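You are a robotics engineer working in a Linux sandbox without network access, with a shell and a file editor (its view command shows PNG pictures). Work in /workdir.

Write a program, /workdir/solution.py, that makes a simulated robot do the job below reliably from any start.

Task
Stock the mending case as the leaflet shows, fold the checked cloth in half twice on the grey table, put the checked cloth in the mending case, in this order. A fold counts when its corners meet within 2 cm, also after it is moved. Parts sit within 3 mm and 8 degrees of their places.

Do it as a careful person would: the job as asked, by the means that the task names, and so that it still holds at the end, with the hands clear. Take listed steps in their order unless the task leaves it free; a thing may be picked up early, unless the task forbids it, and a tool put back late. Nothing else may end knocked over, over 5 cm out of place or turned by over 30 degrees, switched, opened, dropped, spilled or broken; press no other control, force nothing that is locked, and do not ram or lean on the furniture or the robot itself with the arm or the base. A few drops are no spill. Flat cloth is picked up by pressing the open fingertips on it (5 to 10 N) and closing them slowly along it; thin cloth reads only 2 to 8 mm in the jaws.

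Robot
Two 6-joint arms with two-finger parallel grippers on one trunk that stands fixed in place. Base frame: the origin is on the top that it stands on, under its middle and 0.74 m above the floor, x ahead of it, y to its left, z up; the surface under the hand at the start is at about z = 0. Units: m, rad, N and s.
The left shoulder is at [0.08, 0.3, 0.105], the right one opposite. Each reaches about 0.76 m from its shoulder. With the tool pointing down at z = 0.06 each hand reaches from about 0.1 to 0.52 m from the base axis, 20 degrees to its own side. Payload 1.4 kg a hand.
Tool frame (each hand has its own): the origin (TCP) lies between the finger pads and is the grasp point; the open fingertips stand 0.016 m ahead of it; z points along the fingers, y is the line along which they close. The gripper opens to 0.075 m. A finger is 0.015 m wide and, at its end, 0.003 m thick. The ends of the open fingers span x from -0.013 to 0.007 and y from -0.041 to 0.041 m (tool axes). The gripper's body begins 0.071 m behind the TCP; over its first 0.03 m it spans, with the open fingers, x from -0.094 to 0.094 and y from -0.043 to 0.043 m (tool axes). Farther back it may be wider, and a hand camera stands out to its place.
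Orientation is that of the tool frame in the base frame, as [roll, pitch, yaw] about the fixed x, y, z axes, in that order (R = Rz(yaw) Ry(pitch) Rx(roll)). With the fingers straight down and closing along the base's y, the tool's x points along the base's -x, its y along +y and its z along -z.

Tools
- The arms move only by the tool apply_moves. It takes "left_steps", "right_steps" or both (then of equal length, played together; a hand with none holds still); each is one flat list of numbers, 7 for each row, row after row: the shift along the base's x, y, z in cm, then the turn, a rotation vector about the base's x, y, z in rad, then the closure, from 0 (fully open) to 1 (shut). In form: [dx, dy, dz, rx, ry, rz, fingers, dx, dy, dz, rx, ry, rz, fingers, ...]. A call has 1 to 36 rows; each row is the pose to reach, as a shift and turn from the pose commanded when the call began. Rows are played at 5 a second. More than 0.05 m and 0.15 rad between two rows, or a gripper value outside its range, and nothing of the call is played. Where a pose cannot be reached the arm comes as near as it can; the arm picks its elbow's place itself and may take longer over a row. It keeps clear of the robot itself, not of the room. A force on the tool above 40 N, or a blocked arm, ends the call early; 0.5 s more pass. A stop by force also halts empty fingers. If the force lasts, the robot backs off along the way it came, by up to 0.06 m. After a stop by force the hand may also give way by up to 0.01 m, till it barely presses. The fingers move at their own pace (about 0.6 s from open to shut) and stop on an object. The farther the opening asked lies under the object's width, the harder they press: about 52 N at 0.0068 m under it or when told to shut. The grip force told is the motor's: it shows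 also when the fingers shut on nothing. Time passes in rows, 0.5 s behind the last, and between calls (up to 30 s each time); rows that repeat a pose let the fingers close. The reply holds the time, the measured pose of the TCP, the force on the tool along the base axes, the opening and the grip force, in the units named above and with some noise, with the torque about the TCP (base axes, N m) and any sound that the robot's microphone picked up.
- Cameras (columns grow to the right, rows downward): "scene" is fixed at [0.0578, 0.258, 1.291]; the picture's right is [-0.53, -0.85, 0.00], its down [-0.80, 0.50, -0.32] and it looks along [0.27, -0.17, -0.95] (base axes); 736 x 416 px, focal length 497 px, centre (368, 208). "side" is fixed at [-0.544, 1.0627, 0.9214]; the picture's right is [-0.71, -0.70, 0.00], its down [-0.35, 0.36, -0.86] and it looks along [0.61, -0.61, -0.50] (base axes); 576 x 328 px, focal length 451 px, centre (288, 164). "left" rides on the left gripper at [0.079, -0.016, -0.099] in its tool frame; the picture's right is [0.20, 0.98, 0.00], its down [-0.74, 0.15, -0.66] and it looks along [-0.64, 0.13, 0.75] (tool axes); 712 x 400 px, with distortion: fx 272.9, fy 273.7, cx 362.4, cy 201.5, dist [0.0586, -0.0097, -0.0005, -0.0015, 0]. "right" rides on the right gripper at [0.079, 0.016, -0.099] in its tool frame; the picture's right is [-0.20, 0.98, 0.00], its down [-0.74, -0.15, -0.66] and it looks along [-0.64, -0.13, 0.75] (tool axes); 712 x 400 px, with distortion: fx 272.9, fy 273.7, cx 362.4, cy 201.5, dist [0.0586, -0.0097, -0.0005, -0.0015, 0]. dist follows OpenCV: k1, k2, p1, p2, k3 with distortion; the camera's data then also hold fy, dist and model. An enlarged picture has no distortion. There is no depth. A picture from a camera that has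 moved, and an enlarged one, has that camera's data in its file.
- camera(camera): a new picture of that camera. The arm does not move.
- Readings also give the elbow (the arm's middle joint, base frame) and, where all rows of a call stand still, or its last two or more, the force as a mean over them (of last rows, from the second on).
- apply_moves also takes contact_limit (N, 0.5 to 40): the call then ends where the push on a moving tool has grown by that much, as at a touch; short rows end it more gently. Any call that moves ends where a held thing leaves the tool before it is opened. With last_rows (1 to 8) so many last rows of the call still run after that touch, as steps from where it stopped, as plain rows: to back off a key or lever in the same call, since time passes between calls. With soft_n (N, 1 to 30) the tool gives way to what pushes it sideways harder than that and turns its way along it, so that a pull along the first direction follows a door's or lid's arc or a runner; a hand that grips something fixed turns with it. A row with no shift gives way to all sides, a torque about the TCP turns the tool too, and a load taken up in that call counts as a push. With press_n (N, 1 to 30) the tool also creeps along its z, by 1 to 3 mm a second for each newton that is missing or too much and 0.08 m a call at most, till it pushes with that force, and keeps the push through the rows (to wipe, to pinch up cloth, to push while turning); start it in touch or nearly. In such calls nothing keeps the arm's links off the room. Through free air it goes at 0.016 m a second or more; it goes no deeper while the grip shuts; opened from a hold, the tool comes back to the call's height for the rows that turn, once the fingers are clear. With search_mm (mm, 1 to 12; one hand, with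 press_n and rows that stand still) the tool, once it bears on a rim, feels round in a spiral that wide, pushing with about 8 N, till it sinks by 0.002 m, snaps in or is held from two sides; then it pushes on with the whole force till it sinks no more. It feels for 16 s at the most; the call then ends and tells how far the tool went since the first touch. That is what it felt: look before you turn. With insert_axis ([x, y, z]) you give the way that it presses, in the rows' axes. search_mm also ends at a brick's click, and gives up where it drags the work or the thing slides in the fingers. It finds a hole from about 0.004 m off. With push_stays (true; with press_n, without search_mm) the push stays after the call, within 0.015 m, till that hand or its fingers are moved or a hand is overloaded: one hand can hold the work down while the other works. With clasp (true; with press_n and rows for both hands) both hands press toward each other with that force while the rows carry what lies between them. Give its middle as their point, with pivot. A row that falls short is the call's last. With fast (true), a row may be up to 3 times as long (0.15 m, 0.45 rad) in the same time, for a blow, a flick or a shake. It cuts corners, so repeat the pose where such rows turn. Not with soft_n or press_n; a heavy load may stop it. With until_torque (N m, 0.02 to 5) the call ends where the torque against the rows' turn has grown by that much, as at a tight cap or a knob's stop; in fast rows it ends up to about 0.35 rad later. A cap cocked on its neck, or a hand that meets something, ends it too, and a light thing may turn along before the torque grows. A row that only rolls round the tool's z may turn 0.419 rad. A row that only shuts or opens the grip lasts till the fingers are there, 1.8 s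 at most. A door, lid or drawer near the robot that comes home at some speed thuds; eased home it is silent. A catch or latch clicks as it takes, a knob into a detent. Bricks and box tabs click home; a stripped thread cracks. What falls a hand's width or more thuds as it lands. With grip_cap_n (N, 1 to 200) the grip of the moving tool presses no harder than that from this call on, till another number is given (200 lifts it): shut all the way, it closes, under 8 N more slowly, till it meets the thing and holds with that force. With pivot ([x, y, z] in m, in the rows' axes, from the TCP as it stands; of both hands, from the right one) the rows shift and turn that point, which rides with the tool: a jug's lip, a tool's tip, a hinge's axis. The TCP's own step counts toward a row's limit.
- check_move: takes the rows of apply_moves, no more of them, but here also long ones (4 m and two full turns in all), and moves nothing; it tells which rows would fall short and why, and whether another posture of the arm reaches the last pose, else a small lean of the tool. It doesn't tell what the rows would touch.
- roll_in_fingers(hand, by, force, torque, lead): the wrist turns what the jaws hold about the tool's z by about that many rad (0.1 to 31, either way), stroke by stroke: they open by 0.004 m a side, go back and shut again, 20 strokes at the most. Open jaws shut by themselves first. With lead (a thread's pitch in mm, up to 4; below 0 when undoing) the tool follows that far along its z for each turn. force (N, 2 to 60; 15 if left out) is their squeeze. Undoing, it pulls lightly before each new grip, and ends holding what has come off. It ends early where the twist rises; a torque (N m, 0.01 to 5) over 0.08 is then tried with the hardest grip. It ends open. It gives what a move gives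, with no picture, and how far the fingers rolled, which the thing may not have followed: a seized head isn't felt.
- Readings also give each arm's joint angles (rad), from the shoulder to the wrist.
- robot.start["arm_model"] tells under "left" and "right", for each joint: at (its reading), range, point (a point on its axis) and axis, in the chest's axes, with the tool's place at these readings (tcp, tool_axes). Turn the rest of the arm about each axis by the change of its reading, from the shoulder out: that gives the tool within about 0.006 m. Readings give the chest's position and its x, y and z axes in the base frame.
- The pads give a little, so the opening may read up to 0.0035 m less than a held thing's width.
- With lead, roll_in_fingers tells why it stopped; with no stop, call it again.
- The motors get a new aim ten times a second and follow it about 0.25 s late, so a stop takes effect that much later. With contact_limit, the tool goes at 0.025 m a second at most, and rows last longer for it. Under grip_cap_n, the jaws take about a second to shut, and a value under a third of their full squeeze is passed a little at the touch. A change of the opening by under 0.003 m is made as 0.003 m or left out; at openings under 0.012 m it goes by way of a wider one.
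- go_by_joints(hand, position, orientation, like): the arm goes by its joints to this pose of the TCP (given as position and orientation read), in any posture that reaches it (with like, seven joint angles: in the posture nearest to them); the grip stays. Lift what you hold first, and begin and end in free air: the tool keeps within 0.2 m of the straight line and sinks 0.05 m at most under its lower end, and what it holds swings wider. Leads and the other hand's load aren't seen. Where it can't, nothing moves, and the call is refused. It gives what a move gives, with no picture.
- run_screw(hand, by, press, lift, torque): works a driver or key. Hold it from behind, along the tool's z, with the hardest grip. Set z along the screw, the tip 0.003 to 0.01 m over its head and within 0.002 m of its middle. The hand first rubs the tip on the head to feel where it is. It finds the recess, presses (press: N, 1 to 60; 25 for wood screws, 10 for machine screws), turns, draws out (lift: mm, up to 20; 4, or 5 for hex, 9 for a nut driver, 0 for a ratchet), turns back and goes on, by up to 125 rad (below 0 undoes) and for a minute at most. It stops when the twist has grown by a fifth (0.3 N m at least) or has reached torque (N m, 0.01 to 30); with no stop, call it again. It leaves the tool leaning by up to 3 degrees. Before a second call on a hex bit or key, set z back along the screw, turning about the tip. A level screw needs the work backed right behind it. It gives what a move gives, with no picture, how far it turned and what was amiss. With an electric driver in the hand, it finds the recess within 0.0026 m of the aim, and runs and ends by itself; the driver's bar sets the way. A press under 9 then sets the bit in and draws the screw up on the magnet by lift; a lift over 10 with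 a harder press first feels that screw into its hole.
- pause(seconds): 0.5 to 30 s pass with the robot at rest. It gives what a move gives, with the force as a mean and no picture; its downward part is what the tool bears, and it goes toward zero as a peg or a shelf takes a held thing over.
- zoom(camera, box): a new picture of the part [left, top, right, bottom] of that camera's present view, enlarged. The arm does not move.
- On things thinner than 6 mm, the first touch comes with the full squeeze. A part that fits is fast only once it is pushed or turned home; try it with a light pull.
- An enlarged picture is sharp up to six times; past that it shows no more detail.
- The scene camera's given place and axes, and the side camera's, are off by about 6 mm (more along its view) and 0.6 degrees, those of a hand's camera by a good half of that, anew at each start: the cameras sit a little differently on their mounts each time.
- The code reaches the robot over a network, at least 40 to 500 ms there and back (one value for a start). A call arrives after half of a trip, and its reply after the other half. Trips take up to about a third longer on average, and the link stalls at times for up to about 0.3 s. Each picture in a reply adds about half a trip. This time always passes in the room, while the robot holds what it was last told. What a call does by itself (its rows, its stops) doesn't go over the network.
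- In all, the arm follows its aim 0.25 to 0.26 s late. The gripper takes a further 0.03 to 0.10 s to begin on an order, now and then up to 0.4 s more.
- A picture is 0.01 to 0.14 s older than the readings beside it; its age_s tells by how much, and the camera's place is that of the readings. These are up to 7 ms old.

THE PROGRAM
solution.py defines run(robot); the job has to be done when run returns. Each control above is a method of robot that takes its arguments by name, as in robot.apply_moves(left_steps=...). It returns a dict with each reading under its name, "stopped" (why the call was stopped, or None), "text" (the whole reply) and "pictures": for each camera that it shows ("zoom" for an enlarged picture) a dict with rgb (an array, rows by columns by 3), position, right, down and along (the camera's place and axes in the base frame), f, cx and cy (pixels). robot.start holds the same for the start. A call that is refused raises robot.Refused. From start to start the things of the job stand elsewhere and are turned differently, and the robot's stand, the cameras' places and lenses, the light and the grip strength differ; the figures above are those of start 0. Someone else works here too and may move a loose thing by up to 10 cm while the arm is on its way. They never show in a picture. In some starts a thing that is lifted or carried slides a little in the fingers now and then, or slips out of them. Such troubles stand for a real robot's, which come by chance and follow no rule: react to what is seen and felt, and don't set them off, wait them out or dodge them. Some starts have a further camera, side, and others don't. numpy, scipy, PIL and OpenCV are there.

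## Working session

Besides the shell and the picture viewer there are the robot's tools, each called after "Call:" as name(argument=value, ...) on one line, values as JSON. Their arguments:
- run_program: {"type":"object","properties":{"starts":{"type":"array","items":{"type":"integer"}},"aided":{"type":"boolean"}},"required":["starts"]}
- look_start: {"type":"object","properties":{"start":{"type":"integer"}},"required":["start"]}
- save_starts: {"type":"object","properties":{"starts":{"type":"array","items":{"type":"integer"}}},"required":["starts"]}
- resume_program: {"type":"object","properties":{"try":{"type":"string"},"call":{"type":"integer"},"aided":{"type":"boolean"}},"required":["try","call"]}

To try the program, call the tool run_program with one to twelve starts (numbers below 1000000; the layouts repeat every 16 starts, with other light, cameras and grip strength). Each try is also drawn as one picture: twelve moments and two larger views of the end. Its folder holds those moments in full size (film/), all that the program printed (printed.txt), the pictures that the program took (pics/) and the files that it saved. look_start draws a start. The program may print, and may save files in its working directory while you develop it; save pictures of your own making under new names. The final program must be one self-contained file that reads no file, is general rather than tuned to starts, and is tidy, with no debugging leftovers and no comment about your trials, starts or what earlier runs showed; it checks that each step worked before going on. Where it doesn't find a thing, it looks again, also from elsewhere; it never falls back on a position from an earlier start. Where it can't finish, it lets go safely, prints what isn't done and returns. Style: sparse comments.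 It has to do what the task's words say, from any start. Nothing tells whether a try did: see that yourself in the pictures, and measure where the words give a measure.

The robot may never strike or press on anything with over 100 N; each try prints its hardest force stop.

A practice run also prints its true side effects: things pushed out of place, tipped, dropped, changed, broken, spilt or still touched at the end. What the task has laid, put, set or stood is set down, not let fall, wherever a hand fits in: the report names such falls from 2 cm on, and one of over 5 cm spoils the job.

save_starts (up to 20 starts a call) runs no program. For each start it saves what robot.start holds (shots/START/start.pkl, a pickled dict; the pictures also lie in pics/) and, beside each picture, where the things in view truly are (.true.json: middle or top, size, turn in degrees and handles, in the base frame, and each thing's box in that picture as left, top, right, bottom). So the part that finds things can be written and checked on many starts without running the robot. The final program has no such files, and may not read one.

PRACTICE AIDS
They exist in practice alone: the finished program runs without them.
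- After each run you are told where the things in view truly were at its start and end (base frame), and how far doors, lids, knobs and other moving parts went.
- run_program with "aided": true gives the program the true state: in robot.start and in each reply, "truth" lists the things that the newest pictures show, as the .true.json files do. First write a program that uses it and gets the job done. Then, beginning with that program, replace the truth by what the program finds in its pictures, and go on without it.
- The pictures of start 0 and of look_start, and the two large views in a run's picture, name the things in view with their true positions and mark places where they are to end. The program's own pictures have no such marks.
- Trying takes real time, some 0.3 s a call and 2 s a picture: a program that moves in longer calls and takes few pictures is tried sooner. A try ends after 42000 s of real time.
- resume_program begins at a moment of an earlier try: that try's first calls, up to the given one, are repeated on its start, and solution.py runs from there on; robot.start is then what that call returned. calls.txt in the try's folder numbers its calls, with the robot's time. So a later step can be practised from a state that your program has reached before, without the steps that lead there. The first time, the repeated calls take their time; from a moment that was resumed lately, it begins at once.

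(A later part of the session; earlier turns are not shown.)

View /workdir/runs/219_start671/film.png

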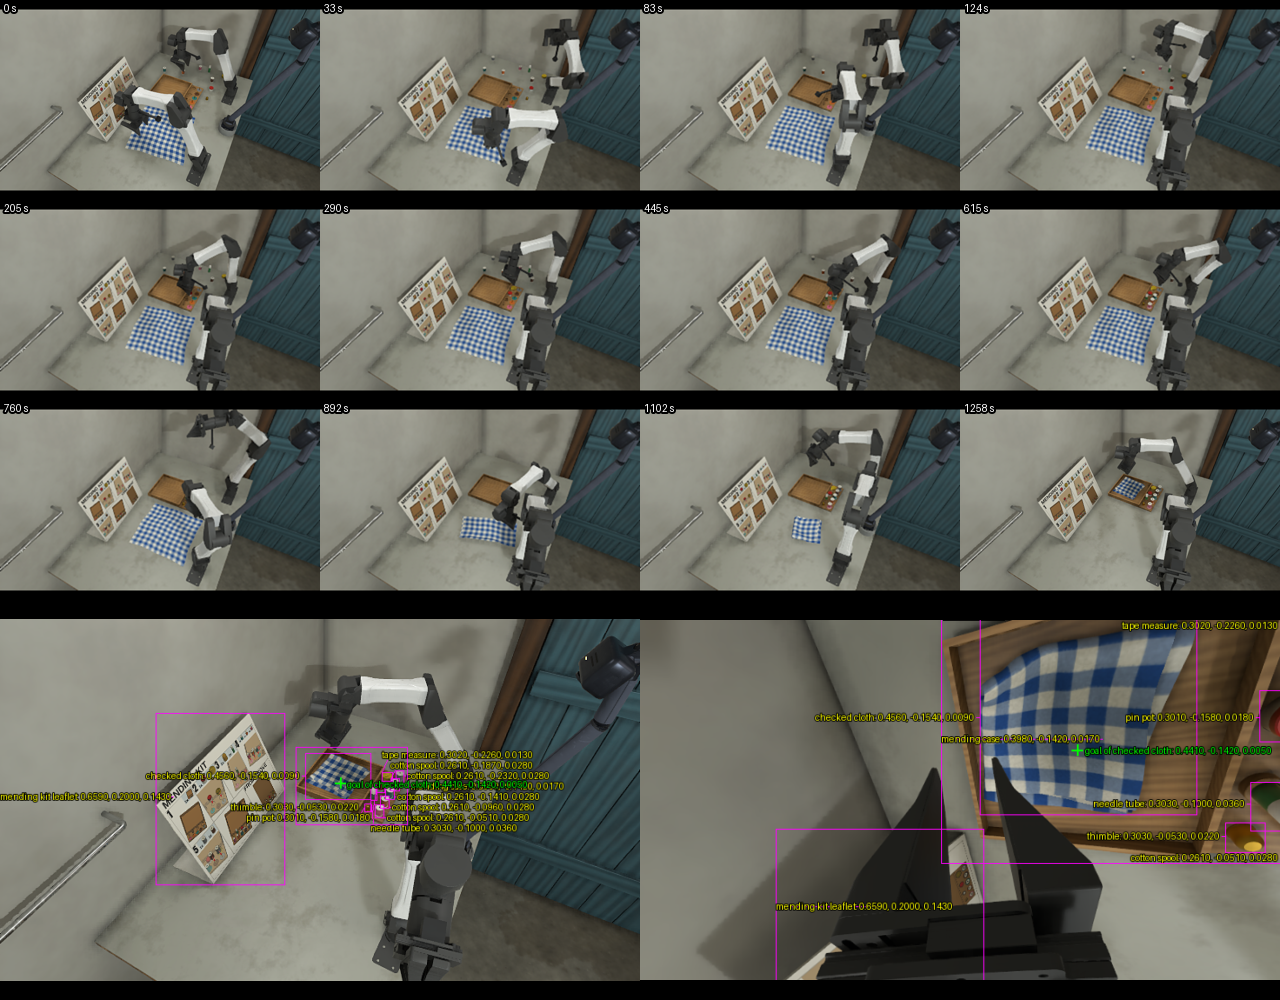

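Call:
run_program(starts=[672,673,674,675])

```text
start 672: the program ran to its end; ended at 921 s after 669 calls; force stops 0; side effects: none; picture: runs/220_start672/film.png
truly, at the start (base frame, m): cotton spool middle [0.608, -0.289, 0.017], turned -85.0 degrees; cotton spool middle [0.57, -0.341, 0.017], turned -99.0 degrees; cotton spool middle [0.171, -0.197, 0.017], turned 55.0 degrees; cotton spool middle [0.337, -0.315, 0.017], turned 88.0 degrees; cotton spool middle [0.617, -0.213, 0.017], turned -111.0 degrees; pin pot middle [0.293, -0.381, 0.013], turned 149.0 degrees; thimble middle [0.333, -0.47, 0.011], turned -112.0 degrees; needle tube middle [0.398, -0.299, 0.031], turned 33.0 degrees; tape measure middle [0.475, -0.467, 0.008], turned -158.0 degrees; checked cloth middle [0.386, 0.232, 0.001], its own corners [[0.227, 0.417, 0.002], [0.205, 0.084, 0.001], [0.536, 0.055, 0.001], [0.559, 0.388, 0.001]], 100% lying open; grey table top [0.348, 0.08, 0.0], turned -90.0 degrees; mending case top [0.441, -0.142, 0.005], turned -90.0 degrees; mending case middle [0.398, -0.142, 0.017], turned -90.0 degrees; mending kit leaflet middle [0.647, 0.203, 0.143], turned -90.0 degrees
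truly, at the end (base frame, m): cotton spool middle [0.26, -0.052, 0.028], turned -14.0 degrees; cotton spool middle [0.261, -0.097, 0.028], turned -23.0 degrees; cotton spool middle [0.261, -0.142, 0.028], turned 36.0 degrees; cotton spool middle [0.261, -0.187, 0.028], turned 91.0 degrees; cotton spool middle [0.262, -0.232, 0.028], turned -132.0 degrees; pin pot middle [0.302, -0.158, 0.018], turned 174.0 degrees; thimble middle [0.303, -0.051, 0.022], turned 36.0 degrees; needle tube middle [0.303, -0.1, 0.036], turned 72.0 degrees; tape measure middle [0.302, -0.226, 0.013], turned -116.0 degrees; checked cloth middle [0.445, -0.156, 0.01], its own corners [[0.354, -0.085, 0.016], [0.357, -0.09, 0.006], [0.36, -0.09, 0.008], [0.369, -0.076, 0.011]], 25% lying open; grey table top [0.348, 0.08, 0.0], turned -90.0 degrees; mending case top [0.441, -0.142, 0.005], turned -90.0 degrees; mending case middle [0.398, -0.142, 0.017], turned -90.0 degrees
Done.

start 673: the program ran to its end; ended at 1099 s after 711 calls; force stops 0; side effects: none; picture: runs/220_start673/film.png
truly, at the start (base frame, m): cotton spool middle [0.13, -0.549, 0.017], turned 121.0 degrees; cotton spool middle [0.202, -0.575, 0.017], turned -163.0 degrees; cotton spool middle [0.37, -0.457, 0.017], turned -91.0 degrees; cotton spool middle [0.022, -0.419, 0.017], turned 75.0 degrees; cotton spool middle [0.473, -0.537, 0.017], turned 107.0 degrees; pin pot middle [0.28, -0.479, 0.013], turned 41.0 degrees; thimble middle [0.557, -0.437, 0.011], turned 62.0 degrees; needle tube middle [0.431, -0.588, 0.031], turned 64.0 degrees; tape measure middle [0.617, -0.387, 0.008], turned 70.0 degrees; checked cloth middle [0.334, 0.078, 0.001], its own corners [[0.124,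 0.201, 0.002], [0.21, -0.121, 0.001], [0.533, -0.041, 0.001], [0.446, 0.281, 0.001]], 100% lying open; grey table top [0.298, -0.07, 0.0], turned -90.0 degrees; mending case top [0.391, -0.292, 0.005], turned -90.0 degrees; mending case middle [0.348, -0.292, 0.017], turned -90.0 degrees; mending kit leaflet middle [0.614, 0.014, 0.143], turned -91.0 degrees
truly, at the end (base frame, m): cotton spool middle [0.212, -0.202, 0.028], turned -164.0 degrees; cotton spool middle [0.212, -0.247, 0.028], turned -32.0 degrees; cotton spool middle [0.211, -0.292, 0.028], turned -84.0 degrees; cotton spool middle [0.211, -0.337, 0.028], turned 170.0 degrees; cotton spool middle [0.212, -0.382, 0.028], turned 150.0 degrees; pin pot middle [0.253, -0.307, 0.018], turned 77.0 degrees; thimble middle [0.253, -0.201, 0.022], turned -135.0 degrees; needle tube middle [0.253, -0.25, 0.036], turned 105.0 degrees; tape measure middle [0.253, -0.377, 0.013], turned 102.0 degrees; checked cloth middle [0.398, -0.291, 0.01], its own corners [[0.31, -0.213, 0.01], [0.328, -0.208, 0.006], [0.329, -0.207, 0.008], [0.333, -0.202, 0.013]], 27% lying open; grey table top [0.298, -0.07, 0.0], turned -90.0 degrees; mending case top [0.391, -0.292, 0.005], turned -90.0 degrees; mending kit leaflet middle [0.614, 0.014, 0.143], turned -91.0 degrees; mending case middle [0.348, -0.292, 0.017], turned -90.0 degrees
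Done.

start 674: the program ran to its end; ended at 1074 s after 738 calls; force stops 0; side effects: none; picture: runs/220_start674/film.png
truly, at the start (base frame, m): cotton spool middle [0.306, -0.59, 0.017], turned 42.0 degrees; cotton spool middle [0.118, -0.582, 0.017], turned -128.0 degrees; cotton spool middle [0.396, -0.587, 0.017], turned -150.0 degrees; cotton spool middle [-0.015, -0.398, 0.017], turned 23.0 degrees; cotton spool middle [0.114, -0.524, 0.017], turned 66.0 degrees; pin pot middle [0.403, -0.642, 0.013], turned 72.0 degrees; thimble middle [0.24, -0.616, 0.011], turned 137.0 degrees; needle tube middle [0.537, -0.478, 0.031], turned -17.0 degrees; tape measure middle [0.127, -0.659, 0.008], turned 171.0 degrees; checked cloth middle [0.277, -0.04, 0.001], its own corners [[0.059, 0.07, 0.002], [0.166, -0.246, 0.001], [0.483, -0.146, 0.001], [0.377, 0.17, 0.001]], 100% lying open; grey table top [0.298, -0.17, 0.0], turned -90.0 degrees; mending case top [0.391, -0.392, 0.005], turned -90.0 degrees; mending case middle [0.348, -0.392, 0.017], turned -90.0 degrees; mending kit leaflet middle [0.613, -0.023, 0.143], turned -88.0 degrees
truly, at the end (base frame, m): cotton spool middle [0.21, -0.302, 0.028], turned 169.0 degrees; cotton spool middle [0.211, -0.346, 0.028], turned -138.0 degrees; cotton spool middle [0.211, -0.392, 0.028], turned -164.0 degrees; cotton spool middle [0.21, -0.437, 0.028], turned -148.0 degrees; cotton spool middle [0.211, -0.481, 0.028], turned 116.0 degrees; pin pot middle [0.253, -0.407, 0.018], turned 105.0 degrees; thimble middle [0.253, -0.301, 0.022], turned -164.0 degrees; needle tube middle [0.253, -0.35, 0.036], turned -27.0 degrees; tape measure middle [0.251, -0.475, 0.013], turned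 -141.0 degrees; checked cloth middle [0.401, -0.395, 0.01], its own corners [[0.328, -0.318, 0.021], [0.325, -0.324, 0.006], [0.325, -0.315, 0.008], [0.336, -0.293, 0.01]], 27% lying open; grey table top [0.298, -0.17, 0.0], turned -90.0 degrees; mending case top [0.391, -0.392, 0.005], turned -90.0 degrees; mending case middle [0.348, -0.392, 0.017], turned -90.0 degrees; mending kit leaflet middle [0.613, -0.023, 0.143], turned -88.0 degrees
Done.

start 675: the program ran to its end; ended at 1024 s after 628 calls; force stops 0; side effects: none; picture: runs/220_start675/film.png
truly, at the start (base frame, m): cotton spool middle [0.429, -0.584, 0.017], turned 102.0 degrees; cotton spool middle [0.557, -0.492, 0.017], turned -61.0 degrees; cotton spool middle [0.473, -0.566, 0.017], turned -85.0 degrees; cotton spool middle [-0.007, -0.446, 0.017], turned 120.0 degrees; cotton spool middle [0.31, -0.71, 0.017], turned 102.0 degrees; pin pot middle [0.603, -0.441, 0.013], turned -161.0 degrees; thimble middle [0.214, -0.69, 0.011], turned 23.0 degrees; needle tube middle [0.584, -0.56, 0.031], turned -131.0 degrees; tape measure middle [0.243, -0.606, 0.008], turned 13.0 degrees; checked cloth middle [0.323, -0.017, 0.001], its own corners [[0.105, 0.092, 0.002], [0.213, -0.224, 0.001], [0.529, -0.122, 0.001], [0.421, 0.194, 0.001]], 100% lying open; grey table top [0.298, -0.17, 0.0], turned -90.0 degrees; mending case top [0.391, -0.392, 0.005], turned -90.0 degrees; mending kit leaflet middle [0.614, 0.011, 0.143], turned -91.0 degrees; mending case middle [0.348, -0.392, 0.017], turned -90.0 degrees
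truly, at the end (base frame, m): cotton spool middle [0.211, -0.301, 0.028], turned -157.0 degrees; cotton spool middle [0.211, -0.347, 0.028], turned -117.0 degrees; cotton spool middle [0.211, -0.392, 0.028], turned -125.0 degrees; cotton spool middle [0.211, -0.437, 0.028], turned -101.0 degrees; cotton spool middle [0.211, -0.482, 0.028], turned 55.0 degrees; pin pot middle [0.252, -0.407, 0.018], turned -132.0 degrees; thimble middle [0.253, -0.301, 0.022], turned 24.0 degrees; needle tube middle [0.253, -0.35, 0.036], turned -140.0 degrees; tape measure middle [0.253, -0.477, 0.013], turned -79.0 degrees; checked cloth middle [0.396, -0.386, 0.01], its own corners [[0.315, -0.31, 0.013], [0.319, -0.306, 0.007], [0.32, -0.31, 0.008], [0.336, -0.295, 0.017]], 27% lying open; grey table top [0.298, -0.17, 0.0], turned -90.0 degrees; mending case top [0.391, -0.392, 0.005], turned -90.0 degrees; mending kit leaflet middle [0.614, 0.011, 0.143], turned -91.0 degrees; mending case middle [0.348, -0.392, 0.017], turned -90.0 degrees
Done.
```

```bash
cd /workdir; grep -q '^220/' finals.txt || cat >> finals.txt <<'EOF'
220/672 354 -85 16 357 -90 6 360 -90 8 369 -76 11
220/673 310 -213 10 328 -208 6 329 -207 8 333 -202 13
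220/674 328 -318 21 325 -324 6 325 -315 8 336 -293 10
220/675 315 -310 13 319 -306 7 320 -310 8 336 -295 17
EOF
python3 score.py 220 | cut -c1-30,120-; cmp solution.py runs/220_start675/solution.py && cmp solution.py old/solution_219.py && echo "solution.py is the version tried"
```

```text
220/672 3D 19.1 flat 18.4 | 01.] OK
220/673 3D 25.7 flat 25.5 | 01] FAIL
220/674 3D 33.1 flat 32.9 | 01.] FAIL
220/675 3D 26.1 flat 25.8 | 011.] FAIL
solution.py is the version tried
```

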